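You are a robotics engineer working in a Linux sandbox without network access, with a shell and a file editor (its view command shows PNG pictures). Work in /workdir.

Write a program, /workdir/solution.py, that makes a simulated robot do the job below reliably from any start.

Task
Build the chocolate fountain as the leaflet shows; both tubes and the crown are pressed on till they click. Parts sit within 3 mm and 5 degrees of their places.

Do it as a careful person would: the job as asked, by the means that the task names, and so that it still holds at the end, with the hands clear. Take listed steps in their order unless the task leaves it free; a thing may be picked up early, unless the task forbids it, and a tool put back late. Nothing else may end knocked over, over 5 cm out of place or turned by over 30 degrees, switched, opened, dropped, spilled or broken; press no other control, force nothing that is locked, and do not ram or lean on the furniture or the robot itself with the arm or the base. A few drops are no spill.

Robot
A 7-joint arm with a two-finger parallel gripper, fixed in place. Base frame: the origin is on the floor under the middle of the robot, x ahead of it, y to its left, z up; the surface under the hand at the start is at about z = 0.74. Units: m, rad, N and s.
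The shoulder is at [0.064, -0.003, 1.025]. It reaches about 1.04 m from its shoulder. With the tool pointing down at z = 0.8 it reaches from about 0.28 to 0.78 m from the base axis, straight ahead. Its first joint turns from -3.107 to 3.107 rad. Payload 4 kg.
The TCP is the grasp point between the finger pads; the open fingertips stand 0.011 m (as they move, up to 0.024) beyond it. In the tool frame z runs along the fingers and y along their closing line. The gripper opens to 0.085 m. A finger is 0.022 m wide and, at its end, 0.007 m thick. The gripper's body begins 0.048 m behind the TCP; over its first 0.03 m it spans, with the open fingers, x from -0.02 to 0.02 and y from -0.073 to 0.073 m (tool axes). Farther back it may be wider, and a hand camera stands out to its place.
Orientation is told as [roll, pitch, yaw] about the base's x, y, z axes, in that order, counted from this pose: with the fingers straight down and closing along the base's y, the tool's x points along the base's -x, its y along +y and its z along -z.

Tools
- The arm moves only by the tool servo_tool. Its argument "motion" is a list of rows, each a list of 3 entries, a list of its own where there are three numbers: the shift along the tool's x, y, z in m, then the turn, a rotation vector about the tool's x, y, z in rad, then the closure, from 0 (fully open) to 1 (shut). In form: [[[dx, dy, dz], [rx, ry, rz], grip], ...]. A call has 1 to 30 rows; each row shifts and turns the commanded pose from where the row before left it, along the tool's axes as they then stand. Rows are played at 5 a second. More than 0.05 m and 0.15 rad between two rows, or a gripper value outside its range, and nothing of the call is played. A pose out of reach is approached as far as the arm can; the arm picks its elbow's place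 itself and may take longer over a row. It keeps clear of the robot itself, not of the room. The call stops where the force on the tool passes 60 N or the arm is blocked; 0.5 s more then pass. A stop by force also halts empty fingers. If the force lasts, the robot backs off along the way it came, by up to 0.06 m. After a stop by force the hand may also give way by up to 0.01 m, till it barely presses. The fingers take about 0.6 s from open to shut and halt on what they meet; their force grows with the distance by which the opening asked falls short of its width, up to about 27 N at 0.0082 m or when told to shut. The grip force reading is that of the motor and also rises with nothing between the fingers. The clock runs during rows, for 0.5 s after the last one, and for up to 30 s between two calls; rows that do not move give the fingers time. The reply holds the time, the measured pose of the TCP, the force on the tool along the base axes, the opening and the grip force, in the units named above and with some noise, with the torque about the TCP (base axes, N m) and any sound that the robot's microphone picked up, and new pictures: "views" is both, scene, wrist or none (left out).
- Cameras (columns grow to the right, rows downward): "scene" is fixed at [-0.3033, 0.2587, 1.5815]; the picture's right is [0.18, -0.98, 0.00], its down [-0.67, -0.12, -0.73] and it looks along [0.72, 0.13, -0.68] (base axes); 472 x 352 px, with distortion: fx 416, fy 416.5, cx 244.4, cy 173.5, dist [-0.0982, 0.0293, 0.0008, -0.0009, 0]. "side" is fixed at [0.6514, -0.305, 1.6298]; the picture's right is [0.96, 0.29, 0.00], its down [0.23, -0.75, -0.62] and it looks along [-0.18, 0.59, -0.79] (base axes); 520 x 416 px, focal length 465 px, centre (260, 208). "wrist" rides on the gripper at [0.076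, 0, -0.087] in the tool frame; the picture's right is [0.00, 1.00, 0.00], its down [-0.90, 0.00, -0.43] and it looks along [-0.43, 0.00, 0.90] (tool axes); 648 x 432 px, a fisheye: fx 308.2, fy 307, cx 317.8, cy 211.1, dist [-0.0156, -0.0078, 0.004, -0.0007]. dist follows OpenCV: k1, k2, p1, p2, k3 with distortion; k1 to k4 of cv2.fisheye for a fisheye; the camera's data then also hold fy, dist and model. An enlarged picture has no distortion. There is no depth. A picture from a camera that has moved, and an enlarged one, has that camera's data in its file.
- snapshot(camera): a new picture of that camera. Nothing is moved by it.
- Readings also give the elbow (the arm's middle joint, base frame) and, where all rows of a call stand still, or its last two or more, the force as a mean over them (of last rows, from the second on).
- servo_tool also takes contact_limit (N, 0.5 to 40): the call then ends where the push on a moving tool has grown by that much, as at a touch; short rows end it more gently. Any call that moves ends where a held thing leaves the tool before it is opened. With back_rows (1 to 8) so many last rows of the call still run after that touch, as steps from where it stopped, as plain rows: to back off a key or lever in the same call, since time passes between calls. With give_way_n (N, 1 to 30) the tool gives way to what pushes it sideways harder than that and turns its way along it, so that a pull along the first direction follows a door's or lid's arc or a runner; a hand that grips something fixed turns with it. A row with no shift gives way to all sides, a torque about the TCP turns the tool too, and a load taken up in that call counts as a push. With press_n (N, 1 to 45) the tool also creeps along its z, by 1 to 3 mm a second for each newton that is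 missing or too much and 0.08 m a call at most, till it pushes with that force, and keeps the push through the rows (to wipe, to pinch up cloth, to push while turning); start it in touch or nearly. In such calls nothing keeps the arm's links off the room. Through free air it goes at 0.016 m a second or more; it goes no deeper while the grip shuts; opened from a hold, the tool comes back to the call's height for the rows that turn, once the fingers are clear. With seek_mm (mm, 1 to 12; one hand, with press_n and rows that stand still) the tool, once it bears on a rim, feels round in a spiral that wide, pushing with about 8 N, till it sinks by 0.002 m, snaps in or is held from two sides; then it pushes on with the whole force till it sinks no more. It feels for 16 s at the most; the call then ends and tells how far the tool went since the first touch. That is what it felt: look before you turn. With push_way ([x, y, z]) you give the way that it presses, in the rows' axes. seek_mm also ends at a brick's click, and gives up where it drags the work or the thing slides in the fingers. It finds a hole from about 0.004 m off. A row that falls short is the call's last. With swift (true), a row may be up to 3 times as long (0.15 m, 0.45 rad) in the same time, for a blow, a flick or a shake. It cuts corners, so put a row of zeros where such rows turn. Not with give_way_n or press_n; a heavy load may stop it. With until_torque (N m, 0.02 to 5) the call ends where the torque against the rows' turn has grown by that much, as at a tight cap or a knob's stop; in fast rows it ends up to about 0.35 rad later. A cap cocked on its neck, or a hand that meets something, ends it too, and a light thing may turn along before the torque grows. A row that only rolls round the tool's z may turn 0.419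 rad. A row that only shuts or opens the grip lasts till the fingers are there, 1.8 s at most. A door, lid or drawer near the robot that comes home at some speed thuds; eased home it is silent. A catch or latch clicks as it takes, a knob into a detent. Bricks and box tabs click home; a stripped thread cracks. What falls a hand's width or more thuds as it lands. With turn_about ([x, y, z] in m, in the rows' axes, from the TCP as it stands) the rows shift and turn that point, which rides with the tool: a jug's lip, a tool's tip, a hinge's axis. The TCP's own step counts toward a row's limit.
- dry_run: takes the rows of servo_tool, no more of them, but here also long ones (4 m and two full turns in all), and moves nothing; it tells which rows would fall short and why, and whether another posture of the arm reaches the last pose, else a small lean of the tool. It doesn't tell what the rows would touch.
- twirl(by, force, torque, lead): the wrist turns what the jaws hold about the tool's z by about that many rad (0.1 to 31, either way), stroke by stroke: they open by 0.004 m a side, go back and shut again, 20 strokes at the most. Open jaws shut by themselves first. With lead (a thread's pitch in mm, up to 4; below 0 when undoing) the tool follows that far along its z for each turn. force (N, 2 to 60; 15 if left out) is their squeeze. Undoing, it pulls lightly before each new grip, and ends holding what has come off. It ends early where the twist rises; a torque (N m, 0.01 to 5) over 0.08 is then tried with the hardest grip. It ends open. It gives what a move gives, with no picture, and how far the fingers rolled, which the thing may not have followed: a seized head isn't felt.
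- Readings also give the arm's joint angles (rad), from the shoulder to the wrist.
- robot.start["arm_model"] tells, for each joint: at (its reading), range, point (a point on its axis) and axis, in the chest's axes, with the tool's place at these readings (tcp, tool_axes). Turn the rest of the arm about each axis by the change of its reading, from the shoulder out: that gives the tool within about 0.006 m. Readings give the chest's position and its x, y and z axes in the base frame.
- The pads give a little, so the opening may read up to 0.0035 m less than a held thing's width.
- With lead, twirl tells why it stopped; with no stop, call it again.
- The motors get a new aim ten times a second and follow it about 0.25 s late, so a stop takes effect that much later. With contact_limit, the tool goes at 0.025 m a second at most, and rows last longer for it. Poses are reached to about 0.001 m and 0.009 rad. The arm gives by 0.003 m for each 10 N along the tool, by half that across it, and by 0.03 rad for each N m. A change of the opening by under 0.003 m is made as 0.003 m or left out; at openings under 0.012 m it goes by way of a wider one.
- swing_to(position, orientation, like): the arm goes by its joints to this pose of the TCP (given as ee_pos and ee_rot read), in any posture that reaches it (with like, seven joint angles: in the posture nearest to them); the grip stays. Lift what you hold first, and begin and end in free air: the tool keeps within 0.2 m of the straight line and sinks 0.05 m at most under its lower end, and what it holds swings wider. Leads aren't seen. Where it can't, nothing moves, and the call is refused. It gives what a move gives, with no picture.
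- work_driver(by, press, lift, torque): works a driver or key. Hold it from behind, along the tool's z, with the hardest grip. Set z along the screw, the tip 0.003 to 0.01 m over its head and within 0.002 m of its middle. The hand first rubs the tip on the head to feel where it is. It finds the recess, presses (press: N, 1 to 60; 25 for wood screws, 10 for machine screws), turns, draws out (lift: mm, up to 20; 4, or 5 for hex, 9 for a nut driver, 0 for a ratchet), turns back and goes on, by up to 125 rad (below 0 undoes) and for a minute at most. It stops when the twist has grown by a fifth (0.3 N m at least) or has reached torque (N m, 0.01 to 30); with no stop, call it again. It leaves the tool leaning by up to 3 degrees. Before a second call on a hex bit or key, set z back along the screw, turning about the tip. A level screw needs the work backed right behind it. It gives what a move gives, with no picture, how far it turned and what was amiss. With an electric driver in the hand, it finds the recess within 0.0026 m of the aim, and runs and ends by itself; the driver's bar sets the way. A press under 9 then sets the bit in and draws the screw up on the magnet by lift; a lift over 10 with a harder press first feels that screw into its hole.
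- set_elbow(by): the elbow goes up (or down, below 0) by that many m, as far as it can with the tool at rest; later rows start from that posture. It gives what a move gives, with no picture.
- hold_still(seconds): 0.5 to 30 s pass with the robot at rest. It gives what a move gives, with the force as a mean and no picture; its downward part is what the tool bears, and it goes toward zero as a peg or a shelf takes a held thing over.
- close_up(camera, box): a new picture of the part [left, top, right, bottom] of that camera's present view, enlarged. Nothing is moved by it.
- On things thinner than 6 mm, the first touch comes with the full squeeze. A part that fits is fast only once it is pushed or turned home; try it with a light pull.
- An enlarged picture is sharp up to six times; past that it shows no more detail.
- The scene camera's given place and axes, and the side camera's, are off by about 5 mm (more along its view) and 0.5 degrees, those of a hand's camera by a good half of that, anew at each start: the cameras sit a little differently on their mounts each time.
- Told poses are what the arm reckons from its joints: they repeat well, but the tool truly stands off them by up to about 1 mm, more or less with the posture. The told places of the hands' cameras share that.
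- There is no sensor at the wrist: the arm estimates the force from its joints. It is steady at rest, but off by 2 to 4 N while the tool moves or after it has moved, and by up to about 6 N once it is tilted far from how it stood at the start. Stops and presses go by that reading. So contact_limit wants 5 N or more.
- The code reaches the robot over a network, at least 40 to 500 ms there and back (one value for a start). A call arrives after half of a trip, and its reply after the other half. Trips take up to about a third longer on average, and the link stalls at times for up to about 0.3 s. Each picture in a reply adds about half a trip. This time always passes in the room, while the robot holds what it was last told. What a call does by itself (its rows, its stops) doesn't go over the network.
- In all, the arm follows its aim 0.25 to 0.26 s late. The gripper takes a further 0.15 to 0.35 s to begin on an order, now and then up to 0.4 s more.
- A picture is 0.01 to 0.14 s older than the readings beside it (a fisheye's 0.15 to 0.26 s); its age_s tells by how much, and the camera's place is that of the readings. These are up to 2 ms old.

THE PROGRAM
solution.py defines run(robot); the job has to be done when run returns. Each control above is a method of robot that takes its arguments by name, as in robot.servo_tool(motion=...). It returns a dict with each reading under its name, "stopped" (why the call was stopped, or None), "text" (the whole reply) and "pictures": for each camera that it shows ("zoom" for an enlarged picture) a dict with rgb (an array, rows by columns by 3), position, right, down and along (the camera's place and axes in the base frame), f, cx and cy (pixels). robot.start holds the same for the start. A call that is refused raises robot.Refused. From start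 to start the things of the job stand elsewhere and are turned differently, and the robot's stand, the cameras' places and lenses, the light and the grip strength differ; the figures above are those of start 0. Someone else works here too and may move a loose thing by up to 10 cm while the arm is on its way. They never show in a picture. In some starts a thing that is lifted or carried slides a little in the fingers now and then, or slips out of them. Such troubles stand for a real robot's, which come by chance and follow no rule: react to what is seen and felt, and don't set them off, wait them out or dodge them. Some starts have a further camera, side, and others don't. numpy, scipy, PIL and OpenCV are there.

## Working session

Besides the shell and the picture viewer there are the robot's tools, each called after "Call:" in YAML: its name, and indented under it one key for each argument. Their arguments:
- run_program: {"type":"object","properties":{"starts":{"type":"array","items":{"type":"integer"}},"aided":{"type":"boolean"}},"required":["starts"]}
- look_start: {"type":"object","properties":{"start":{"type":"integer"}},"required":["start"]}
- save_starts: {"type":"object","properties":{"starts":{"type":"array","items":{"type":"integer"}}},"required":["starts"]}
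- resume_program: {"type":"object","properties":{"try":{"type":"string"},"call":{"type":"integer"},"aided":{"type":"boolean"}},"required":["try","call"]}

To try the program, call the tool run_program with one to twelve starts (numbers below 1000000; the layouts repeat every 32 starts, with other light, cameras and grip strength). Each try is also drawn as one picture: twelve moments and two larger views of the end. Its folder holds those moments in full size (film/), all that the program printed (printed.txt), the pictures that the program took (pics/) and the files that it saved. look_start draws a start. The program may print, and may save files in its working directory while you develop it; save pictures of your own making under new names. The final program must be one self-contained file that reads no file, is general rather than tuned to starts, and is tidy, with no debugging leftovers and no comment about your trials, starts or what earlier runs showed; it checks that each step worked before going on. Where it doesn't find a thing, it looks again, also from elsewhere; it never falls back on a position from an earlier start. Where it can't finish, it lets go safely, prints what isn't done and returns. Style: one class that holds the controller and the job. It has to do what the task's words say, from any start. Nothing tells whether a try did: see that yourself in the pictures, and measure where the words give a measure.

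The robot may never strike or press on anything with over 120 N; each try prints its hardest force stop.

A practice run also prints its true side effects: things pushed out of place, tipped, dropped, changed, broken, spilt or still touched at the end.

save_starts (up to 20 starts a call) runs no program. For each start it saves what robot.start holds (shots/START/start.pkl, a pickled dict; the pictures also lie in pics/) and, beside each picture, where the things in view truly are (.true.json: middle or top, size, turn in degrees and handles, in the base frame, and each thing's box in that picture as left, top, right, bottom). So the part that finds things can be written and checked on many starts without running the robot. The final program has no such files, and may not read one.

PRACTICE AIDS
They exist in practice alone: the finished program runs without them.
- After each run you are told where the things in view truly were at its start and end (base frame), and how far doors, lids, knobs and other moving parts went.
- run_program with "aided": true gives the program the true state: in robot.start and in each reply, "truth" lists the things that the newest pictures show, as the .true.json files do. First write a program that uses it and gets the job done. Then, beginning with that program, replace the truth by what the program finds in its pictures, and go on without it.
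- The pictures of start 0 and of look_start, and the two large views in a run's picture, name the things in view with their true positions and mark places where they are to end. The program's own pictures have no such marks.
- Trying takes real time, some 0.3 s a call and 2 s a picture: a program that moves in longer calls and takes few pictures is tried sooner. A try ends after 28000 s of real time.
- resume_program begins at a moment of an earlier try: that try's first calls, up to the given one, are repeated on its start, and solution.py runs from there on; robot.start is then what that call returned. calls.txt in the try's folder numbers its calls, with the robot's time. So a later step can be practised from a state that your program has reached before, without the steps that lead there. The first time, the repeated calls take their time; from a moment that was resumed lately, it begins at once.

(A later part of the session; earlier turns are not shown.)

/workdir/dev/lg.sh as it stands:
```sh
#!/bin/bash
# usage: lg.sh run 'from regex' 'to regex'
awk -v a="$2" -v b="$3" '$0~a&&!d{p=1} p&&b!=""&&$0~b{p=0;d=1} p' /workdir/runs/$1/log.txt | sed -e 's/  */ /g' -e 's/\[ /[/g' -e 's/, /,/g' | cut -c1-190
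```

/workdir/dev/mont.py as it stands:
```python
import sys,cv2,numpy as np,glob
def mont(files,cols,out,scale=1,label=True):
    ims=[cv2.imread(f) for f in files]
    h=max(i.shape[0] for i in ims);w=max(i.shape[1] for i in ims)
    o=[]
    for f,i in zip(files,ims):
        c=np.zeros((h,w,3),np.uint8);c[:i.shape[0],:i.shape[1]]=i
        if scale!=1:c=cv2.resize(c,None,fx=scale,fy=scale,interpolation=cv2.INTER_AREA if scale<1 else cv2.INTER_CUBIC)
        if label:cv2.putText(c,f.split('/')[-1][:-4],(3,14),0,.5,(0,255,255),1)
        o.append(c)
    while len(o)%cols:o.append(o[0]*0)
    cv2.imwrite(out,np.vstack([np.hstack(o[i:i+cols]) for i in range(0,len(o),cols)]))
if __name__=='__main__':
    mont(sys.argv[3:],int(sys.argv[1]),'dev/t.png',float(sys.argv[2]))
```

Call:
run_program:
  starts: [0,1,2]
  aided: true

```text
start 0: the program ran to its end; ended at 579 s after 375 calls; force stops 0; side effects: none; picture: runs/016_start0/film.png
truly, at the start (base frame, m): fountain base middle [0.452, 0.368, 0.789], turned -146.0 degrees; steel basin middle [0.285, 0.488, 0.754], turned -47.0 degrees; white auger middle [0.133, 0.604, 0.814], turned -13.0 degrees; large tier middle [0.605, 0.227, 0.757], turned -29.0 degrees; medium tier middle [0.828, 0.216, 0.756], turned -12.0 degrees; small tier middle [0.385, 0.2, 0.754], turned -90.0 degrees; long tube middle [0.438, 0.103, 0.789], turned -34.0 degrees; stepped tube middle [0.691, 0.06, 0.76], turned -63.0 degrees; steel crown middle [0.234, 0.328, 0.752], turned 97.0 degrees; auger stand middle [0.133, 0.604, 0.752], turned -13.0 degrees
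truly, at the end (base frame, m): fountain base middle [0.452, 0.368, 0.789], turned -146.0 degrees; steel basin middle [0.452, 0.369, 0.816], turned -77.0 degrees; white auger middle [0.451, 0.368, 0.888], turned -57.0 degrees; large tier middle [0.451, 0.369, 0.859], turned -14.0 degrees; medium tier middle [0.452, 0.369, 0.895], turned -8.0 degrees; small tier middle [0.452, 0.368, 0.928], turned -76.0 degrees; long tube middle [0.451, 0.368, 0.855], turned 180.0 degrees; stepped tube middle [0.451, 0.368, 0.927], turned -77.0 degrees; steel crown middle [0.451, 0.368, 0.964], turned 82.0 degrees; fountain leaflet middle [0.506, 0.703, 0.873], turned -36.0 degrees
The fountain is built.

start 1: the program ran to its end; ended at 965 s after 499 calls; force stops 0; side effects: none; picture: runs/016_start1/film.png
truly, at the start (base frame, m): fountain base middle [0.502, 0.332, 0.789], turned -45.0 degrees; steel basin middle [0.366, 0.498, 0.754], turned -42.0 degrees; white auger middle [0.193, 0.455, 0.814], turned -33.0 degrees; large tier middle [0.705, 0.266, 0.757], turned 127.0 degrees; medium tier middle [0.725, 0.01, 0.756], turned -86.0 degrees; small tier middle [0.629, 0.407, 0.754], turned 130.0 degrees; long tube middle [0.506, 0.165, 0.76], turned -135.0 degrees; stepped tube middle [0.61, 0.143, 0.76], turned 86.0 degrees; steel crown middle [0.281, 0.354, 0.752], turned 180.0 degrees; auger stand middle [0.193, 0.455, 0.752], turned -33.0 degrees
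truly, at the end (base frame, m): fountain base middle [0.502, 0.332, 0.789], turned -45.0 degrees; steel basin middle [0.503, 0.333, 0.816], turned -63.0 degrees; white auger middle [0.193, 0.455, 0.814], turned -29.0 degrees; large tier middle [0.705, 0.266, 0.757], turned 127.0 degrees; medium tier middle [0.725, 0.01, 0.756], turned -86.0 degrees; small tier middle [0.629, 0.407, 0.754], turned 130.0 degrees; long tube middle [0.506, 0.165, 0.76], turned -135.0 degrees; stepped tube middle [0.61, 0.143, 0.76], turned 86.0 degrees; steel crown middle [0.281, 0.354, 0.752], turned 180.0 degrees; auger stand middle [0.193, 0.455, 0.752], turned -32.0 degrees
Mishap: the auger is no longer where it was.
Mishap: the auger is nowhere to be seen.
Mishap: the auger is nowhere to be seen.
Mishap: the auger is nowhere to be seen.
Mishap: the auger caught on the fountain.
Mishap: the auger caught on the fountain.
Mishap: the auger caught on the fountain.
Mishap: the auger caught on the fountain.
Not in place: auger, long tube, large tier, stepped tube, medium tier, small tier, crown.

start 2: the program ran to its end; ended at 383 s after 275 calls; force stops 0; side effects: none; picture: runs/016_start2/film.png
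truly, at the start (base frame, m): fountain base middle [0.423, 0.503, 0.789], turned -137.0 degrees; steel basin middle [0.186, 0.596, 0.754], turned -51.0 degrees; white auger middle [0.074, 0.744, 0.814], turned -50.0 degrees; large tier middle [0.555, 0.375, 0.757], turned 72.0 degrees; medium tier middle [0.707, 0.259, 0.756], turned -166.0 degrees; small tier middle [0.432, 0.198, 0.754], turned 33.0 degrees; long tube middle [0.247, 0.415, 0.76], turned 0.0 degrees; stepped tube middle [0.34, 0.335, 0.76], turned 79.0 degrees; steel crown middle [0.121, 0.419, 0.752], turned -134.0 degrees
truly, at the end (base frame, m): fountain base middle [0.423, 0.503, 0.789], turned -137.0 degrees; steel basin middle [0.423, 0.503, 0.816], turned -69.0 degrees; white auger middle [0.423, 0.503, 0.888], turned -47.0 degrees; large tier middle [0.422, 0.503, 0.859], turned 76.0 degrees; medium tier middle [0.707, 0.259, 0.756], turned -166.0 degrees; small tier middle [0.432, 0.198, 0.754], turned 33.0 degrees; long tube middle [0.423, 0.503, 0.855], turned 163.0 degrees; stepped tube middle [0.338, 0.335, 0.76], turned 129.0 degrees; steel crown middle [0.121, 0.419, 0.752], turned -134.0 degrees
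Mishap: the basin is no longer where it was.
Mishap: the fountain cannot be seen past the load.
Mishap: the fountain cannot be seen past the load.
Mishap: the fountain cannot be seen past the load.
Mishap: the fountain cannot be seen past the load.
Mishap: the fountain cannot be seen past the load.
Mishap: the fountain cannot be seen past the load.
Mishap: the fountain cannot be seen past the load.
Mishap: the fountain cannot be seen past the load.
Not in place: stepped tube, medium tier, small tier, crown.
```

```bash
cd /workdir; tail -1 runs/016_start?/log.txt | grep END; dev/lg.sh 016_start0 '>add medium' '' | grep -E "fit\[is_seated|HEARD|STOP|EXC|plan|fountain s|press_home" | cut -c1-170; echo; dev/lg.sh 016_start0 '>press_home crown' '>let_go'; echo;  dev/lg.sh 016_start1 '>add auger' '' | grep -E "fit.*auger|STOP|EXC|plan l|pin|grip ch" | cut -c1-170 | head -40
```

```text
>>plan_take medium tier
 plan lean 45 gap 63 cpu 1.0
 fountain score 0.60 n 267 at [449.9 368.8 739.6] moved [-1.9 0.3 -0.4] ERR [-2.1 0.8]
 #298 468.9 servo cont=7 13x d[-26.4 -0. 26.8] r0.0 -> p[441.7,376.2,922.8] f[-0.1,-0.4,0.1] gap 47.3 gf 27 STOP row 13 
 fit[is_seated] zoom medium tier score 0.70 n 134 at [450.2 369.3 894.1] moved [0.3 0.6 -0.4] tilt 0.1 az -170 yaw 3.5 ERR [-1.8 0.3 -0.9] tilt 0 yaw -9.0 (#302)
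>>plan_take small tier
 plan lean 0 gap 56 cpu 0.0
 fountain score 0.56 n 318 at [450.2 370.1 739.7] moved [0.3 1.3 -0.3] ERR [-1.8 2.1]
 #329 519.2 servo cont=7 14x d[-0.1 -0.2 40.1] r0.0 -> p[451.7,368.6,954.7] f[1.3,-0.1,2.5] gap 39.9 gf 27 STOP row 13 
 fit[is_seated] zoom small tier score 0.60 n 124 at [450.9 369.6 927.7] moved [0.7 -0.4 -0.3] tilt 0.3 az -0 yaw 13.5 ERR [-1.1 0.6 -0.3] tilt 0 yaw -77.0 (#333)
>>plan_take crown
 plan lean -0 gap 68 cpu 0.0
 fountain score 0.47 n 459 at [450.3 369.6 740. ] moved [0.1 -0.5 -0. ] ERR [-1.7 1.6]
 #365 566.3 servo cont=7 6x d[-0.1 0. 15.3] r0.0 -> p[451.7,369.0,988.7] f[1.6,-0.2,-0.1] gap 51.1 gf 27 STOP row 4: 
>>>press_home 
 #369 570.8 servo 2x d[-0. 0. 2.] r0.0 -> p[451.7,368.9,987.2] f[0.6,-0.6,7.8] gap 51.1 gf 26 HEARD snap,pop
 fit[is_seated] zoom crown score 0.70 n 172 at [450.1 368.7 964.1] moved [-0.2 -0.8 0.1] tilt 0.3 az -49 yaw -16.5 ERR [-0.9 0.7 0.1] tilt 0 yaw 82.0 (#374)


>>find_pin 
 pin yaw -44.9488960104622
 fit[find_pin] zoom pin score 0.71 n 112 at [502.1 332.9 781.8] moved [-0.6 -0.3 0.8] tilt 0.0 az 0 yaw 45.0
 fit[find_pin] zoom pin score 0.84 n 112 at [502. 332.9 781.6] moved [-0.6 -0.3 0.6] tilt 0.0 az 0 yaw 45.1
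 fit[locate] wide auger stand score 0.24 n 64 at [-150.4 902.5 752. ] moved [-7.9 -0.8 -0. ] tilt 0.0 az 0 yaw 44.7 ERR [-343.4 447.5 -0. ] tilt 0 yaw -33.0 (#86)
 fit[locate] zoom auger stand score 0.30 n 64 at [-148.2 901.1 751.8] moved [-5.7 -2.1 -0.2] tilt 0.0 az 0 yaw 44.9 ERR [-341.2 446.1 -0.2] tilt 0 yaw -33.0 (#86)
 plan lean 45 gap 25 cpu 0.1
 EXC in measure RuntimeError('the auger is no longer where it was')
 fit[measure] zoom auger stand score 0.31 n 54 at [-150.5 902.5 751.7] moved [-2.3 1.4 -0.3] tilt 0.0 az 0 yaw 44.9 ERR [-343.5 447.5 -0.3] tilt 0 yaw -33.0 (#86)
 fit[measure] zoom auger score 0.07 n 150 at [-152.5 903.1 814.4] moved [-2. 0.6 0.2] tilt 0.2 az 180 yaw 134.9 ERR [-345.5 448.1 0.4] tilt 0 yaw -33.0 (#94)
 fit[search] zoom auger score 0.08 n 172 at [-53.4 971.6 806.5] moved [-3.7 3.4 -0. ] tilt 0.0 az 0 yaw 178.8 ERR [-246.4 516.6 -7.5] tilt 0 yaw -33.0 (#103)
 fit[search] zoom auger score 0.11 n 169 at [-222.6 691.9 752.2] moved [11.2 6.5 -0.1] tilt 90.1 az 96 yaw -173.6 ERR [-415.6 236.9 -61.8] tilt 0 yaw -33.0 (#103)
 fit[search] zoom auger score 0.13 n 168 at [-287.3 667.3 752.7] moved [-9.6 -6.9 0.2] tilt 87.1 az 95 yaw 177.9 ERR [-480.3 212.3 -61.3] tilt 0 yaw -33.0 (#103)
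 fit[search] zoom auger score 0.19 n 161 at [-615.2 466.1 752.2] moved [6.7 -3.4 -0.2] tilt 90.0 az 99 yaw 9.5 ERR [-808.2 11.1 -61.8] tilt 0 yaw -33.0 (#103)
 fit[search] zoom auger score 0.07 n 222 at [-416.2 558.3 752.7] moved [-9.5 -1.9 0.3] tilt 89.7 az -82 yaw -172.0 ERR [-609.2 103.3 -61.3] tilt 0 yaw -33.0 (#103)
 fit[search] zoom auger score 0.12 n 247 at [228.3 467.4 752.1] moved [11.8 5.7 -0.3] tilt 90.8 az 147 yaw 57.4 ERR [35.3 12.4 -61.9] tilt 0 yaw -33.0 (#111)
 fit[search] zoom auger score 0.11 n 232 at [169.1 487.3 752.8] moved [-10.4 -1.4 0.4] tilt 86.2 az 55 yaw 146.7 ERR [-23.9 32.3 -61.2] tilt 0 yaw -33.0 (#111)
 fit[search] zoom auger score 0.13 n 217 at [164.9 461.5 806.3] moved [7.2 -4.8 -0.2] tilt 0.0 az 0 yaw 160.3 ERR [-28.1 6.5 -7.7] tilt 0 yaw -33.0 (#111)
 fit[search] zoom auger score 0.15 n 233 at [10.7 530.4 751.9] moved [3.3 1.2 -0.1] tilt 89.8 az -45 yaw 47.5 ERR [-182.3 75.4 -62.1] tilt 0 yaw -33.0 (#111)
 fit[search] zoom auger score 0.19 n 261 at [215.7 458.4 752. ] moved [-0.9 -12.3 -0.4] tilt 85.2 az 53 yaw 147.0 ERR [22.7 3.4 -62. ] tilt 0 yaw -33.0 (#115)
 fit[search] zoom auger score 0.16 n 225 at [160. 462.4 752.4] moved [-2.7 12.6 0.1] tilt 90.2 az -123 yaw 147.2 ERR [-33. 7.4 -61.6] tilt 0 yaw -33.0 (#124)
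 fit[search] zoom auger score 0.12 n 264 at [199. 488.6 752.6] moved [12.7 1.8 0.1] tilt 91.1 az 147 yaw -116.4 ERR [6. 33.6 -61.4] tilt 0 yaw -33.0 (#124)
 fit[search] zoom auger score 0.14 n 249 at [235.6 465.3 751.9] moved [12.1 2. -0.1] tilt 88.8 az -33 yaw -126.3 ERR [42.6 10.3 -62.1] tilt 0 yaw -33.0 (#124)
 fit[search] zoom auger score 0.16 n 253 at [212.8 428.6 752.2] moved [13. 2.4 -0.2] tilt 91.3 az -123 yaw -34.4 ERR [19.8 -26.4 -61.8] tilt 0 yaw -33.0 (#124)
 fit[search] zoom auger score 0.15 n 181 at [14.3 385.1 752.3] moved [16.9 6.2 -0.2] tilt 91.9 az 6 yaw -86.7 ERR [-178.7 -69.9 -61.7] tilt 0 yaw -33.0 (#124)
 fit[search] zoom auger score 0.11 n 252 at [163.8 439.4 752.1] moved [4.7 -13.9 -0.3] tilt 88.3 az 147 yaw 56.8 ERR [-29.2 -15.6 -61.9] tilt 0 yaw -33.0 (#131)
 fit[search] zoom auger score 0.17 n 260 at [219.4 451.5 751.8] moved [-0.5 -15.3 -0.2] tilt 87.1 az 56 yaw -41.7 ERR [26.4 -3.5 -62.2] tilt 0 yaw -33.0 (#131)
 fit[search] zoom auger score 0.12 n 263 at [207.6 433.4 751.8] moved [11.4 0.3 -0.2] tilt 90.1 az -123 yaw 148.6 ERR [14.6 -21.6 -62.2] tilt 0 yaw -33.0 (#131)
 fit[search] zoom auger score 0.17 n 188 at [186.5 461. 806.7] moved [-14.4 -8.3 0.2] tilt 0.0 az 0 yaw -0.2 ERR [-6.5 6. -7.3] tilt 0 yaw -33.0 (#131)
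 fit[search] zoom auger score 0.16 n 263 at [174.8 451.3 752.2] moved [12.4 -0.7 -0.2] tilt 94.3 az 148 yaw -125.6 ERR [-18.2 -3.7 -61.8] tilt 0 yaw -33.0 (#143)
 fit[search] zoom auger score 0.16 n 266 at [199.8 490.3 752.1] moved [13.7 1.1 0.1] tilt 92.2 az 147 yaw -126.2 ERR [6.8 35.3 -61.9] tilt 0 yaw -33.0 (#143)
 fit[search] zoom auger score 0.16 n 263 at [219.6 477.4 752.5] moved [-3.5 11.8 0.1] tilt 93.0 az -32 yaw 56.2 ERR [26.6 22.4 -61.5] tilt 0 yaw -33.0 (#143)
 fit[search] zoom auger score 0.15 n 267 at [186. 424.7 752. ] moved [-13.6 -3.7 0.1] tilt 91.5 az -33 yaw 53.8 ERR [-7. -30.3 -62. ] tilt 0 yaw -33.0 (#143)
 fit[search] zoom auger score 0.14 n 242 at [-8.2 240.4 752.6] moved [1.4 -19.3 0.2] tilt 90.0 az 180 yaw -90.1 ERR [-201.2 -214.6 -61.4] tilt 0 yaw -33.0 (#143)
 fit[search] zoom auger score 0.14 n 263 at [158.3 451. 751.6] moved [-1.2 -5.9 -0.4] tilt 89.8 az 41 yaw -49.5 ERR [-34.7 -4. -62.4] tilt 0 yaw -33.0 (#151)
 fit[search] zoom auger score 0.17 n 254 at [224. 468.6 751.9] moved [7.2 -1.8 -0.1] tilt 90.3 az -123 yaw 148.5 ERR [31. 13.6 -62.1] tilt 0 yaw -33.0 (#151)
 fit[search] zoom auger score 0.15 n 247 at [200.9 432.4 752.3] moved [4.4 -0.8 -0.1] tilt 89.9 az 57 yaw -33.0 ERR [7.9 -22.6 -61.7] tilt 0 yaw -33.0 (#151)
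 fit[search] zoom auger score 0.29 n 235 at [204.1 443.5 805.7] moved [-7.1 -11.1 -0.8] tilt 0.0 az 0 yaw -70.1 ERR [11.1 -11.5 -8.3] tilt 0 yaw -33.0 (#151)
 fit[search] zoom auger score 0.12 n 182 at [-85. 1008.4 752.6] moved [-1.9 3.8 0.2] tilt 93.9 az 143 yaw 50.8 ERR [-278. 553.4 -61.4] tilt 0 yaw -33.0 (#157)
 fit[search] zoom auger score 0.14 n 256 at [-88. 633.3 752. ] moved [-1.5 13.3 -0. ] tilt 90.5 az -45 yaw 37.3 ERR [-281. 178.3 -62. ] tilt 0 yaw -33.0 (#157)tail: option used in invalid context -- 1
```

```bash
cd /workdir && dev/lg.sh 016_start2 '>add stepped' '>draw_back' | cut -c1-170 | tail -22; python dev/mont.py 3 0.6 $(ls runs/016_start1/ov_*auger.jpg | head -6)
```

```text
>>take stepped tube
 #246 322.8 swing [0.91 0.57 0. 1.72 0.06 0.96 0.44] dq0.02 -> p[339.9,331.1,865.5] f[1.2,-0.5,0.3] gap 56.0 gf 0 
 #248 325.2 servo 4x d[0. 0. 0.] r0.0 -> p[339.8,331.0,865.4] f[0.9,-0.2,0.5] gap 56.0 gf 0 
>>>measure stepped tube
 fit[measure] zoom stepped tube score 0.65 n 281 at [340.5 333.7 760.5] moved [0.2 0.4 0.3] tilt 96.6 az 79 yaw -100.8 ERR [0.5 -1.3 0.5] tilt 97 yaw 79.0 (#249)
 #250 328.1 servo cont=8 11x d[0.4 0.2 50.1] r0.1 -> p[338.6,325.0,815.5] f[1.5,0.2,0.1] gap 56.0 gf 0 
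>>>measure stepped tube
 fit[measure] zoom stepped tube score 0.64 n 278 at [340.3 333.7 760.6] moved [-0.2 -0. 0.3] tilt 96.6 az 79 yaw -100.8 ERR [0.3 -1.3 0.6] tilt 97 yaw 79.0 (#251)
 #252 330.4 servo cont=8 8x d[-0.1 -0.2 40. ] r0.0 -> p[338.1,320.4,775.3] f[1.5,-0.2,0.0] gap 56.0 gf 0 
 #253 331.1 servo 1x d[0.4 -0.2 -0.6] r0.0 -> p[338.1,321.6,776.7] f[2.1,-0.1,-0.5] gap 56.0 gf 0 
 #254 331.9 servo 1x d[-0.3 -0.1 0.5] r0.0 -> p[338.0,320.8,775.6] f[2.6,0.3,-0.3] gap 56.0 gf 0 
>>>measure stepped tube
 fit[measure] zoom stepped tube score 0.67 n 267 at [340.3 333.8 760.7] moved [-0. 0.1 0.5] tilt 96.6 az 79 yaw -100.8 ERR [0.3 -1.2 0.7] tilt 97 yaw 79.0 (#255)
 #256 333.8 servo 4x d[0. 0. 0.] r0.0 -> p[337.7,320.8,775.5] f[2.4,0.9,-1.2] gap 40.0 gf 30 
 #257 335.7 servo 7x d[-6.9 0. -59.6] r0.0 -> p[337.5,320.4,835.7] f[1.8,1.1,0.4] gap 40.0 gf 30 
>>>check_grip 
 grip change [0.5 0.7 -0. ] [-0. -0.1 -0.1]
 fit[check_grip] zoom stepped tube score 0.64 n 239 at [340.8 333.8 820.8] moved [0.8 0.4 -0.1] tilt 96.7 az 79 yaw -100.8 ERR [0.8 -1.2 -0.2] tilt 97 yaw 94.0 (#258)
>>seat stepped tube
>>>find base
>>>look_past_load 
 EXC in look_past_load RuntimeError('the fountain cannot be seen past the load')
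```

View /workdir/dev/t.png

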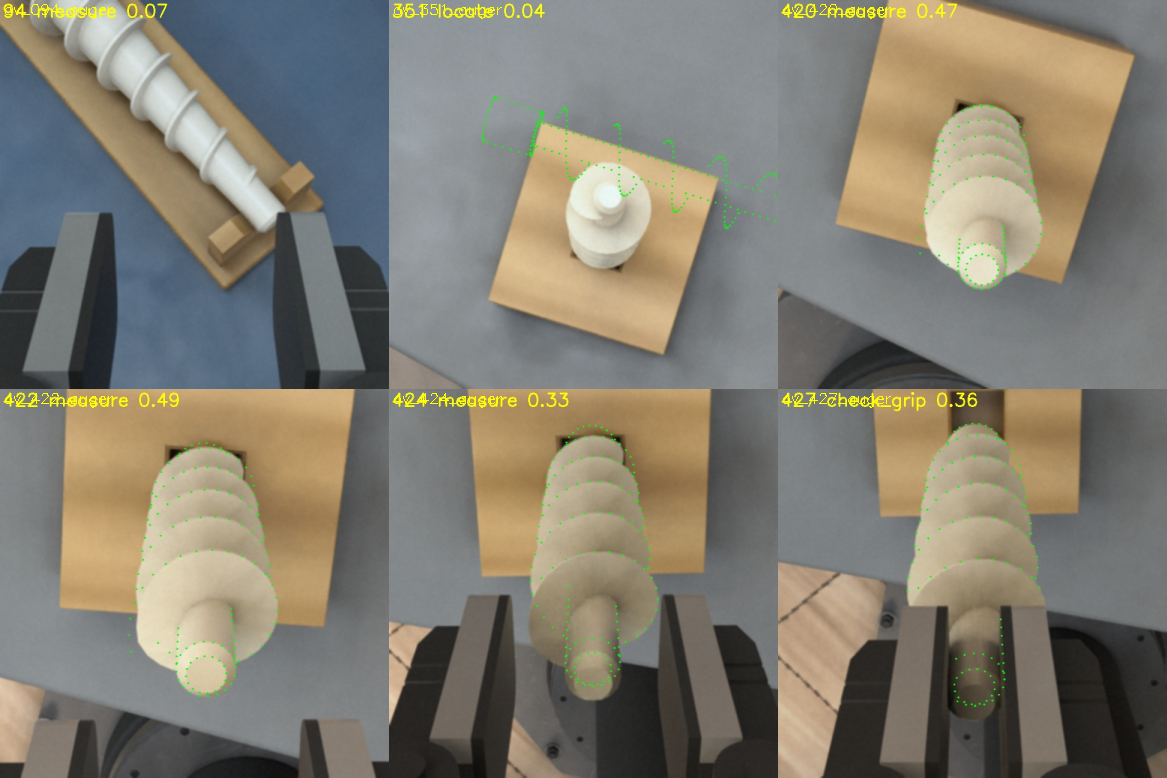

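```bash
cd /workdir && ls dev && wc -l dev/p*.py dev/tail.py && cat dev/p1_geom.py dev/p2_parts.py
```

```text
base.py
bundle.py
d1.py
d2.py
d3.py
d4.py
d5.py
dv.py
e1.py
e2.py
e3.py
e4.py
e5.py
e6.py
geo.py
lg.sh
m3.py
m4.py
m5.py
m6.py
m_scene0.png
m_scene1.png
m_side0.png
m_side1.png
make.py
meas.pkl
meas.py
meas2.py
mont.py
o_017.png
o_018.png
o_023.png
o_024.png
o_029.png
o_035.png
o_040.png
o_041.png
o_046.png
o_047.png
o_052.png
o_057.png
o_062.png
o_067.png
o_072.png
o_077.png
o_082.png
o_088.png
o_093.png
o_098.png
p1_geom.py
p2_parts.py
p3_vision.py
p4_job.py
p4_old.py
pl1.py
pl2.py
pl3.py
pl_a.txt
pl_b.txt
sol.py
summ.py
summ.txt
summ2.py
t.png
t1.png
t2.png
tail.py
x1.py
   196 dev/p1_geom.py
    44 dev/p2_parts.py
   205 dev/p3_vision.py
   822 dev/p4_job.py
   653 dev/p4_old.py
    33 dev/pl1.py
    15 dev/pl2.py
    13 dev/pl3.py
    94 dev/tail.py
  2075 total
"""Builds the chocolate fountain, finding every part with the hand camera."""
from types import SimpleNamespace

import cv2
import numpy as np
from scipy.ndimage import maximum_filter, maximum_filter1d, uniform_filter1d
from scipy.spatial.transform import Rotation

MM = 0.001
DEG = np.pi / 180
TABLE = 0.74
X, Y, Z = np.eye(3)


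# ---------------------------------------------------------------- poses (4 x 4, may be stacked)

def shift(vector):
    vector = np.asarray(vector, float)
    pose = np.tile(np.eye(4), vector.shape[:-1] + (1, 1))
    pose[..., :3, 3] = vector
    return pose


def turn(axis, angle=1.0):
    vector = np.asarray(angle, float)[..., None] * axis
    pose = shift(0 * vector)
    pose[..., :3, :3] = Rotation.from_rotvec(vector.reshape(-1, 3)).as_matrix().reshape(vector.shape + (3,))
    return pose


def carry(pose, points):
    return points @ np.swapaxes(pose[..., :3, :3], -1, -2) + pose[..., None, :3, 3]


def rotvec(pose):
    return Rotation.from_matrix(pose[:3, :3]).as_rotvec()


def twisted(pose, twist, pivot):
    """The pose turned by twist[3:] about the pivot and shifted by twist[:3]."""
    return shift(pivot + twist[:3]) @ turn(twist[3:]) @ shift(-pivot) @ pose


def norm(vectors):
    return np.linalg.norm(vectors, axis=-1)


inv = np.linalg.inv


# ---------------------------------------------------------------- shapes

def circle(radius, height, count):
    angle = np.arange(count) * 2 * np.pi / count
    return np.column_stack([radius * np.cos(angle), radius * np.sin(angle), np.full(count, height)])


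def strand(points):
    """Edge samples (middles and directions) of a line through the points."""
    points = np.asarray(points, float)
    step = np.diff(points, axis=0)
    return np.hstack([points[:-1] + step / 2, step / norm(step)[:, None]])


def square(side, height, count):
    corners = circle(side / np.sqrt(2), height, 8)[[1, 3, 5, 7, 1]]
    return np.vstack([strand(np.linspace(a, b, count + 1)) for a, b in zip(corners, corners[1:])])


def helix(radius, start, end, pitch):
    height = np.linspace(start, end, round(30 * (end - start) / pitch))
    angle = 2 * np.pi * (height - start) / pitch
    return strand(np.column_stack([radius * np.cos(angle), radius * np.sin(angle), height]))


def turned_cloud(profile):
    """Points all over the surface of a turned profile."""
    profile = np.array(profile, float)
    return np.vstack([circle(radius, height, 3 + int(radius / 1.4))
                      for a, b in zip(profile, np.roll(profile, -1, axis=0))
                      for radius, height in np.linspace(a, b, 1 + int(norm(b - a) / 9), endpoint=False)])


def sheet(corner, side, other_side, spacing):
    """Points all over a parallelogram."""
    along, across = (np.linspace(0 * X, way, 2 + int(norm(way) / spacing)) for way in np.array([side, other_side]))
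    return (corner + along[:, None] + across).reshape(-1, 3)


def shape(name, profile=(), wires=(), cloud=None, flight=None, **facts):
    """A thing, from its turned (radius, height) profile, counter-clockwise, and its other edges, all in mm."""
    wires = [helix(*flight)] if flight else wires
    cloud = (turned_cloud(profile) if cloud is None else cloud) * MM
    profile = np.reshape(profile, (-1, 2)) * MM
    step = np.roll(profile, -1, axis=0) - profile
    normal = np.column_stack([step[:, 1], -step[:, 0]]) / norm(step)[:, None]
    edges = [wire * [MM, MM, MM, 1, 1, 1] for wire in wires]
    lifts = [np.zeros((len(wire), 3)) for wire in wires]
    for (radius, height), after, before in zip(profile, normal, np.roll(normal, 1, axis=0)):
        if radius > 0 and after @ before < np.cos(20 * DEG):
            count = int(300 * np.sqrt(radius))
            edges.append(np.hstack([circle(radius, height, count), np.cross(Z, circle(1, 0, count))]))
            lifts.append(circle(*(after + before), count))
    return SimpleNamespace(name=name, profile=profile, step=step, normal=normal, edges=np.vstack(edges),
                           lifts=np.vstack(lifts), cloud=cloud, radius=norm(cloud[:, :2]).max(),
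                           height=cloud[:, 2].max(), flight=flight, **facts)


def middle(part, pose):
    return pose[:3, 3] + pose[:3, 2] * part.height / 2


def clearance(part, pose):
    """How high the part's lowest point is over the table."""
    return carry(pose, part.cloud)[:, 2].min() - TABLE


def on_table(part, pose):
    return shift(-clearance(part, pose) * Z) @ pose


def resting(part, place, tilt=0.0, yaw=0.0):
    """The pose of a part that lies on the table with its middle over the place."""
    return on_table(part, shift([*place[:2], 0]) @ turn(Z, yaw) @ turn(Y, tilt) @ shift(-part.height / 2 * Z))


def outline(part, pose, eye):
    """Points and directions of the edges that the part shows to the eye, its own cover aside."""
    eye = carry(inv(pose), eye[None])[0]
    edges, lifts = [part.edges], [part.lifts]
    for start, step, (out, up) in zip(part.profile, part.step, part.normal):
        graze = (start[0] - up * (eye[2] - start[1]) / max(out, 1e-6)) / max(np.hypot(*eye[:2]), 1e-6)
        count = int(norm(step) / 0.003)
        if out > 0.05 and abs(graze) < 1 and count:
            for angle in np.arctan2(eye[1], eye[0]) + np.arccos(graze) * np.array([-1, 1]):
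                plane = np.array([[np.cos(angle), np.sin(angle), 0], Z])
                edges.append(strand(np.linspace(start, start + step, count + 1) @ plane))
                lifts.append(np.tile([out, up] @ plane, (count, 1)))
    edges, lifts = np.vstack(edges), np.vstack(lifts)
    edges = edges[~covered(part, edges[:, :3] + 1e-4 * lifts, eye)]
    return carry(pose, edges[:, :3]), edges[:, 3:] @ pose[:3, :3].T


def covered(part, points, eye):
    """Which points (in the part's frame) the part hides from the eye."""
    ray = eye - points
    out, up = part.normal.T
    radius = (part.normal * part.profile).sum(axis=1) - up * points[:, 2:]
    growth = -up * ray[:, 2:]
    a = out ** 2 * (ray[:, :2] ** 2).sum(axis=1)[:, None] - growth ** 2
    b = out ** 2 * (points * ray)[:, :2].sum(axis=1)[:, None] - radius * growth
    c = out ** 2 * (points[:, :2] ** 2).sum(axis=1)[:, None] - radius ** 2
    root = np.sqrt(np.maximum(b * b - a * c, 0))
    hidden = np.zeros(len(points), bool)
    for sign in (-1, 1):
        t = (sign * root - b) / np.where(np.abs(a) < 1e-15, 1e-15, a)
        hit = points[:, None] + t[..., None] * ray[:, None]
        offset = np.stack([norm(hit[..., :2]), hit[..., 2]], axis=-1) - part.profile
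        along = (offset * part.step).sum(axis=-1) / norm(part.step) ** 2
        on_face = (np.abs((offset * part.normal).sum(axis=-1)) < 1e-6) & (along >= 0) & (along <= 1)
        hidden |= (on_face & (t > 0) & (t < 1)).any(axis=1)
    if part.flight:
        radius, start, end, pitch = np.array(part.flight) * MM
        path = points[:, None] + np.arange(0.001, 0.045, 0.002)[:, None] * (ray / norm(ray)[:, None])[:, None]
        turns = (path[..., 2] - start) / pitch - np.unwrap(np.arctan2(path[..., 1], path[..., 0])) / (2 * np.pi)
        inside = (norm(path[..., :2]) < radius) & (path[..., 2] > start) & (path[..., 2] < end)
        hidden |= ((np.diff(np.floor(turns)) != 0) & inside[:, 1:]).any(axis=1)
    return hidden


def fingertip(gap):
    """How far the fingertips stand beyond the TCP."""
    return 0.024 - 0.013 * (gap / 0.085) ** 3.3


def hand_boxes(gap):
    """The hand as boxes (low and high corner) in the tool frame: three for each finger, then the body."""
    half, tip = gap / 2 / MM, fingertip(gap) / MM
    finger = np.array([[[-11, half, tip - 22], [11, half + 8, tip]],
                       [[-14, half, tip - 46], [14, half + 22, tip - 22]],
                       [[-20, min(half, 10 + half / 6), -48], [20, half + 40, tip - 46]]])
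    body = [[[-20, -73, -100], [20, 73, -46]], [[-42, -42, -350], [42, 42, -78]],
            [[-58, -17, -128], [-36, 17, -87]], [[40, -15, -135], [100, 15, -85]],
            [[20, -46, -175], [83, 46, -135]]]
    return np.vstack([finger, np.sort(finger * [1, -1, 1], axis=1), body]) * MM


def box_corners(boxes):
    return np.stack([boxes[:, pick, [0, 1, 2]] for pick in np.ndindex(2, 2, 2)], axis=1)


def behind(boxes, points, eye):
    """Which points the boxes hide from the eye."""
    t = (boxes[:, None] - eye) / (points - eye + 1e-12)[None, :, None]
    enter, leave = t.min(axis=2).max(axis=-1), t.max(axis=2).min(axis=-1)
    return ((enter < leave) & (enter < 1) & (leave > 0)).any(axis=0)


# ---------------------------------------------------------------- the parts
# tint: the mix of log colours in which it stands out; ring: radius and height of its clearest circle;
# rests: the tilts at which it stays on the table; band: low end, high end and width of where it is gripped;
# seat: the height of its foot above the table in the finished fountain;
# gates: the heights over the seat at which a close fit begins on its way down.

def tier(name, radius, height, collar, seat, gate):
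    dome = [(collar + (radius - collar) * t, (height - 12) * (1 - t * t)) for t in np.linspace(1, 0, 7)]
    profile = [(radius - 2, 0), *dome, (collar, height), (collar - 3.05, height), (collar - 3.05, height - 14)]
    return shape(name, profile, tint=None, ring=(collar - 1.5, height), rests=(0,),
                 band=(height - 10.5, height, 2 * collar), seat=seat, gates=(gate,), clicks=False)


RED, WOOD, CREAM = (1, -1, 0), (0.5, 0.5, -1), (0.6, 0.6, -0.7)
BASE_TOP = 62 * MM
BASE = shape('base', [(0, 0), (72, 0), (69, 55.7), (62, 62), (10, 62), (10, 80), (8, 82), (0, 82)],
             cloud=turned_cloud([(0, 0), (75, 0), (69, 62), (10, 62), (10, 82), (5, 82), (5, 98), (0, 98)]),
             tint=RED, rests=(0,), seat=0)
PIN = shape('pin', [(0, 80), (10, 80), (8, 82), (0, 82)], wires=[square(7, 95, 8), square(4, 98, 6)])
STAND = shape('auger stand', wires=[square(70, 24, 16)], tint=WOOD, rests=(0,),
              cloud=np.vstack([sheet((-35, -35, height), 70 * X, 70 * Y, 9) for height in (0, 12, 24)]))
LEAFLET = shape('leaflet', wires=[strand(np.linspace((-96.5, -210, 0), (-96.5, 210, 0), 40))]
                + [strand(np.linspace((-96.5, y, 0), (0, y, 265), 25)) for y in (-210, 210)],
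                cloud=np.vstack([sheet((x, -210, 0), 420 * Y, (-x, 0, 265), 15) for x in (-96.5, 96.5)]))
PEDESTAL = turned_cloud([(110, -250), (110, -110), (60, -110), (60, 70), (0, 70)])[::4] * MM
BASIN = shape('basin', [(10.5, 0), (62, 0), (86, 26), (86, 28), (82, 28), (60.3, 4), (13.5, 4), (13.5, 18.6),
                        (12.3, 20), (10.5, 20)],
              tint=None, ring=(84, 28), rests=(0,), band=(6.5, 18.6, 27), seat=62, gates=(20,), clicks=False)
AUGER = shape('auger', [(0, 0), (8.5, 0), (8.5, 19), (4.5, 19), (4.5, 131), (3, 133), (0, 133)],
              flight=(12.6, 21.6, 117, 21),
              cloud=turned_cloud([(0, 0), (8.5, 0), (12.5, 20), (12.5, 118), (4.5, 118), (4.5, 133), (0, 133)]),
              tint=CREAM, rests=(90, 0), band=(120.5, 131, 9), seat=82, gates=(16,), clicks=False)
LONG_TUBE = shape('long tube', [(14, 0), (16.5, 0), (16.5, 52), (20.5, 52), (20.5, 56), (16.5, 56), (16.5, 96.5),
                                (15.3, 98), (14, 98)],
                  tint=RED, rests=(85.6, 0, 180), band=(58, 96, 33), seat=66, gates=(133, 16), clicks=True)
STEPPED_TUBE = shape('stepped tube', [(17, 0), (24, 0), (24, 4), (20, 4), (20, 35), (19, 36), (16.5, 36), (16.5, 68.5),
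                                      (15.3, 70), (14, 70), (14, 12), (17, 12)],
                     tint=RED, rests=(96.6, 0, 180), band=(6, 35, 40), seat=152, gates=(35, 12), clicks=True)
CROWN = shape('crown', [(17, 0), (20, 0), (20, 12), (26, 22), (26, 24), (24, 24), (14, 14), (14, 10), (17, 10)],
              tint=None, ring=(25, 24), rests=(0,), band=(13, 24, 52), seat=212, gates=(10,), clicks=True)
STEPS = [BASIN, AUGER, LONG_TUBE, tier('large tier', 62, 34, 20, 102, 42), STEPPED_TUBE,
         tier('medium tier', 50, 31, 23.6, 139, 32), tier('small tier', 38, 28, 20, 174, 34), CROWN]
```

```bash
cd /workdir && cat dev/p3_vision.py
```

```text
# ---------------------------------------------------------------- pictures

def camera_pose(picture):
    pose = shift(picture['position'])
    pose[:3, :3] = Rotation.from_matrix(np.column_stack([picture[k] for k in ('right', 'down', 'along')])).as_matrix()
    return pose


def make_view(picture, mount):
    """A picture with its lens, its corrected pose and its colour gradients."""
    fisheye = picture.get('model') == 'fisheye'
    rgb = cv2.GaussianBlur(np.asarray(picture['rgb'], np.float32), (0, 0), 0.7 if fisheye else 1.2)
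    down, right = np.gradient(rgb, axis=(0, 1))
    tensor = np.dstack([(a * b).sum(axis=2) for a, b in ((right, right), (right, down), (down, down))])
    grain = max(np.sqrt(np.median(tensor[..., 0] + tensor[..., 2])), 0.4)
    return SimpleNamespace(pose=camera_pose(picture) @ mount, rgb=rgb, tensor=tensor / np.float32(grain ** 2),
                           focal=np.array([picture['f'], picture.get('fy') or picture['f']]),
                           centre=np.array([picture['cx'], picture['cy']]), size=np.array(rgb.shape[1::-1]),
                           lens=picture['dist'] if fisheye else None)


def project(view, points):
    ray = (points - view.pose[:3, 3]) @ view.pose[:3, :3]
    if view.lens is None:
        return ray[..., :2] / np.maximum(ray[..., 2:], 1e-3) * view.focal + view.centre
    off = norm(ray[..., :2]) + 1e-12
    angle = np.arctan2(off, ray[..., 2])
    angle = angle * np.polyval([*view.lens[::-1], 1], np.minimum(angle, 1.2) ** 2)
    return ray[..., :2] * (angle / off)[..., None] * view.focal + view.centre


def in_frame(view, pixels):
    inside = ((pixels > 2) & (pixels < view.size - 3)).all(axis=-1)
    return inside if view.lens is None else inside & (norm((pixels - view.centre) / view.focal) < 1.0)


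def sample(image, pixels):
    return cv2.remap(image, pixels.astype(np.float32), None, cv2.INTER_LINEAR)


def silhouette(view, points):
    return cv2.convexHull(np.int32(np.rint(project(view, points))))


def open_area(view, clouds):
    """A mask of the picture that is 1 where none of the convex clouds is in the way."""
    pixels = np.dstack(np.meshgrid(*map(np.arange, view.size)))
    area = np.float32(in_frame(view, pixels))
    for cloud in clouds:
        cv2.fillConvexPoly(area, silhouette(view, cloud), 0)
    return cv2.erode(area, np.ones((9, 9)))


def find_edges(view, points, directions, reach):
    """Looks across each model edge; gives the normals, the strength of the edges met and their offsets."""
    pixels = project(view, points)
    along = project(view, points + 1e-4 * directions) - pixels
    u, v = (along / (norm(along)[:, None] + 1e-12)).T
    normals = np.column_stack([-v, u])
    offsets = np.arange(-reach, reach + 1.0)
    xx, xy, yy = sample(view.tensor, pixels[:, None] + offsets[:, None] * normals[:, None]).transpose(2, 1, 0)
    across = np.maximum(xx * v * v - 2 * xy * u * v + yy * u * u, 0)
    strength = np.maximum(np.sqrt(across) - 2 * np.sqrt(np.maximum(xx + yy - across, 0)) - 0.5, 0).T
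    across = np.sqrt(across).T
    left, right = np.roll(across, 1, axis=1), np.roll(across, -1, axis=1)
    peak = (across > left) & (across >= right)
    peak[:, [0, -1]] = False
    offsets = offsets + peak * (right - left) / (2 * np.maximum(2 * across - left - right, 1e-6))
    return normals, peak * strength / (strength + 1.5), offsets


def slopes(view, points, normals, pivot, freedom):
    """How far each edge moves across itself in the picture for each of the allowed twists."""
    moves = freedom[:, None, :3] + np.cross(freedom[:, None, 3:], points - pivot)
    return ((project(view, points + 1e-3 * moves) - project(view, points)) * normals).sum(axis=-1).T * 1e3


def match(view, shown, pose, pivot, freedom):
    """Moves a model till its edges lie on the picture's.

    shown(pose) gives the model's visible edges. The rows of freedom are the twists about the pivot by which
    the pose may be off. Gives the pose, the share of the edges that were met and the pose's spread.
    """
    random = np.random.default_rng(0)
    state = np.zeros(len(freedom))
    prior = np.eye(len(freedom))
    width, rounds = np.inf, 0
    while rounds < 4:
        points, directions = shown(twisted(pose, state @ freedom, pivot))
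        if len(points) < 16:
            return SimpleNamespace(pose=pose, score=0.0, count=0, spread=prior)
        normals, strength, offsets = find_edges(view, points, directions, 4)
        slope = slopes(view, points, normals, pivot, freedom)
        width = min(width / 2.2, np.sqrt((slope ** 2).sum(axis=1).mean()))
        if width > 1:
            reach, blur = int(2.5 * width) + 3, int(width / 5) * 2 + 3
            strength = find_edges(view, points, directions, reach)[1]
            strength = uniform_filter1d(maximum_filter1d(strength, blur), blur)
            spread = inv(slope.T @ slope / (len(points) * width ** 2) + prior)
            steps = random.multivariate_normal(0 * state, spread, 300 * len(state))
            steps[0] = 0
            column = np.clip(np.rint(steps @ slope.T) + reach, 0, 2 * reach).astype(int)
            merit = strength[np.arange(len(points)), column].mean(axis=1) - 0.002 * norm(state + steps) ** 2
            state = state + steps[merit.argmax()]
            continue
        rounds += 1
        pull = strength * np.exp(-(offsets / (3.0 - 0.4 * rounds)) ** 2)
        pick = np.arange(len(points)), pull.argmax(axis=1)
        weight = pull[pick] * 40 / len(points)
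        spread = inv(slope.T @ (slope * weight[:, None]) + prior)
        state = state + spread @ (slope.T @ (weight * offsets[pick]) - state)
    return SimpleNamespace(pose=twisted(pose, state @ freedom, pivot), score=pull[pick].mean(), count=len(points),
                           spread=spread)


def freedom(x=0.0, y=0.0, z=0.0, roll=0.0, pitch=0.0, yaw=0.0, frame=np.eye(4)):
    """Twists along and about a frame's axes, in mm and degrees."""
    sizes = np.array([x * MM, y * MM, z * MM, roll * DEG, pitch * DEG, yaw * DEG])
    return (np.diag(sizes) @ np.kron(np.eye(2), frame[:3, :3].T))[sizes > 0]


def solve_mount(cameras, spots, height):
    """The camera's true seat, from one point of known height as seen from several told camera poses.

    Gives the correction to the told pose, the point and the largest miss.
    """
    rows, values = [np.diag([0.1, 0.1, 0.1, 0.04, 0.04, 0.04, 0, 0, 0.5])], [np.r_[np.zeros(8), 0.5 * height]]
    for camera, spot in zip(cameras, spots):
        axes, seen = camera[:3, :3], carry(inv(camera), spot[None])[0]
        rows.append(np.hstack([axes, axes @ np.cross(np.eye(3), seen).T, -np.eye(3)]))
        values.append(-spot)
    rows, values = np.vstack(rows), np.concatenate(values)
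    result = np.linalg.lstsq(rows, values, rcond=None)[0]
    return shift(result[:3]) @ turn(result[3:6]), result[6:], np.abs(rows @ result - values)[9:].max()


def plan_view(view, height, cell):
    """The picture laid out on a level plane below the camera: the plane's points, their colours and which are seen."""
    steps = np.arange(-0.45, 0.45, cell)
    points = np.dstack([*np.meshgrid(view.pose[0, 3] + steps, view.pose[1, 3] + steps),
                        np.full((len(steps),) * 2, TABLE + height)])
    pixels = project(view, points)
    return points, sample(view.rgb, pixels), sample(view.open, pixels) > 0.5


def ring_votes(view, part, floor):
    """How well a circle of the part's size fits the picture's edges at each point of the table."""
    cell = 0.0016
    points, rgb, seen = plan_view(view, floor + part.ring[1] * MM, cell)
    down, right = np.gradient(rgb, axis=(0, 1))
    field = ((right + 1j * down) ** 2).sum(axis=2)
    field *= seen / (np.abs(field) + 6)
    steps = np.arange(-int(part.ring[0] * MM / cell) - 3, int(part.ring[0] * MM / cell) + 4) * cell
    offset = steps + 1j * steps[:, None]
    kernel = np.exp(-((np.abs(offset) - part.ring[0] * MM) / 0.002) ** 2)
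    kernel = kernel / kernel.sum() * np.exp(2j * np.angle(offset))
    votes = sum(cv2.filter2D(np.float32(f), -1, np.float32(k))
                for f, k in ((field.real, kernel.real), (field.imag, kernel.imag)))
    return points, votes


def tint_votes(view, part, tilt):
    """How much a patch of the part's outline stands out in its colour, at each point of the table."""
    cell, size = 0.003, 71
    points, rgb, seen = plan_view(view, middle(part, resting(part, (0, 0), tilt))[2] - TABLE, cell)
    tint = np.log(rgb + 8) @ np.float32(part.tint)
    tint = np.clip(tint - np.median(tint[seen]), 0, 0.5) * seen
    votes = []
    for yaw in np.arange(0, 180, 15 if np.sin(tilt) > 0.5 else 180) * DEG:
        corners = np.int32(np.rint(carry(resting(part, (0, 0), tilt, yaw), part.cloud)[:, :2] / cell)) + size // 2
        inside = cv2.fillConvexPoly(np.zeros((size, size), np.float32), cv2.convexHull(corners), 1)
        around = cv2.dilate(inside, np.ones((7, 7))) - inside
        votes.append(cv2.filter2D(tint, -1, inside / inside.sum() - around / around.sum()))
    return points, np.max(votes, axis=0)


def hints(view, part, floor=0.0):
    """Places on the table where the picture hints at the part, the likeliest first."""
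    found = []
    for tilt in np.array(part.rests) * DEG:
        points, votes = ring_votes(view, part, floor) if part.tint is None else tint_votes(view, part, tilt)
        peaks = (votes == maximum_filter(votes, 15)) & (votes > (0.55 if part.tint is None else 0.1))
        found += zip(votes[peaks], points[peaks])
    return [point for _, point in sorted(found, key=lambda entry: -entry[0])]


def leaflet_pose(view):
    """The pose at which the leaflet's front is most clearly brighter than what lies around it."""
    foot, ridge = np.array([-0.0965, 0, 0]), 0.265 * Z
    rim = [(foot + y * Y, np.array([0.02, 0, 0.02]), -0.02 * X) for y in np.linspace(-0.18, 0.18, 9)]
    rim += [(foot + (ridge - foot) * t + 0.21 * side, -0.02 * side, 0.02 * side)
            for t in np.linspace(0.1, 0.7, 5) for side in (Y, -Y)]
    probes = np.array([[point + inward, point + outward] for point, inward, outward in rim]).reshape(-1, 3)
    image = np.log(cv2.GaussianBlur(cv2.dilate(view.rgb, np.ones((3, 3))).sum(axis=2), (0, 0), 3) + 20)
    centre = np.array([np.arctan2(*view.pose[1::-1, 3]), 0.9, 0])
    for span in ([1.2, 0.3, 0.8], [0.1, 0.06, 0.2]):
        trials = centre + np.random.default_rng(0).uniform(-1, 1, (20000, 3)) * span
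        poses = turn(Z, trials[:, 0]) @ shift(trials[:, 1:2] * X + TABLE * Z) @ turn(Z, trials[:, 2])
        pixels = project(view, carry(poses, probes))
        light, seen = sample(image, pixels), sample(view.open, pixels)
        votes = (np.clip(light[:, ::2] - light[:, 1::2], -0.4, 0.4) * seen[:, ::2] * seen[:, 1::2]).sum(axis=1)
        centre = trials[votes.argmax()]
    return poses[votes.argmax()]
```

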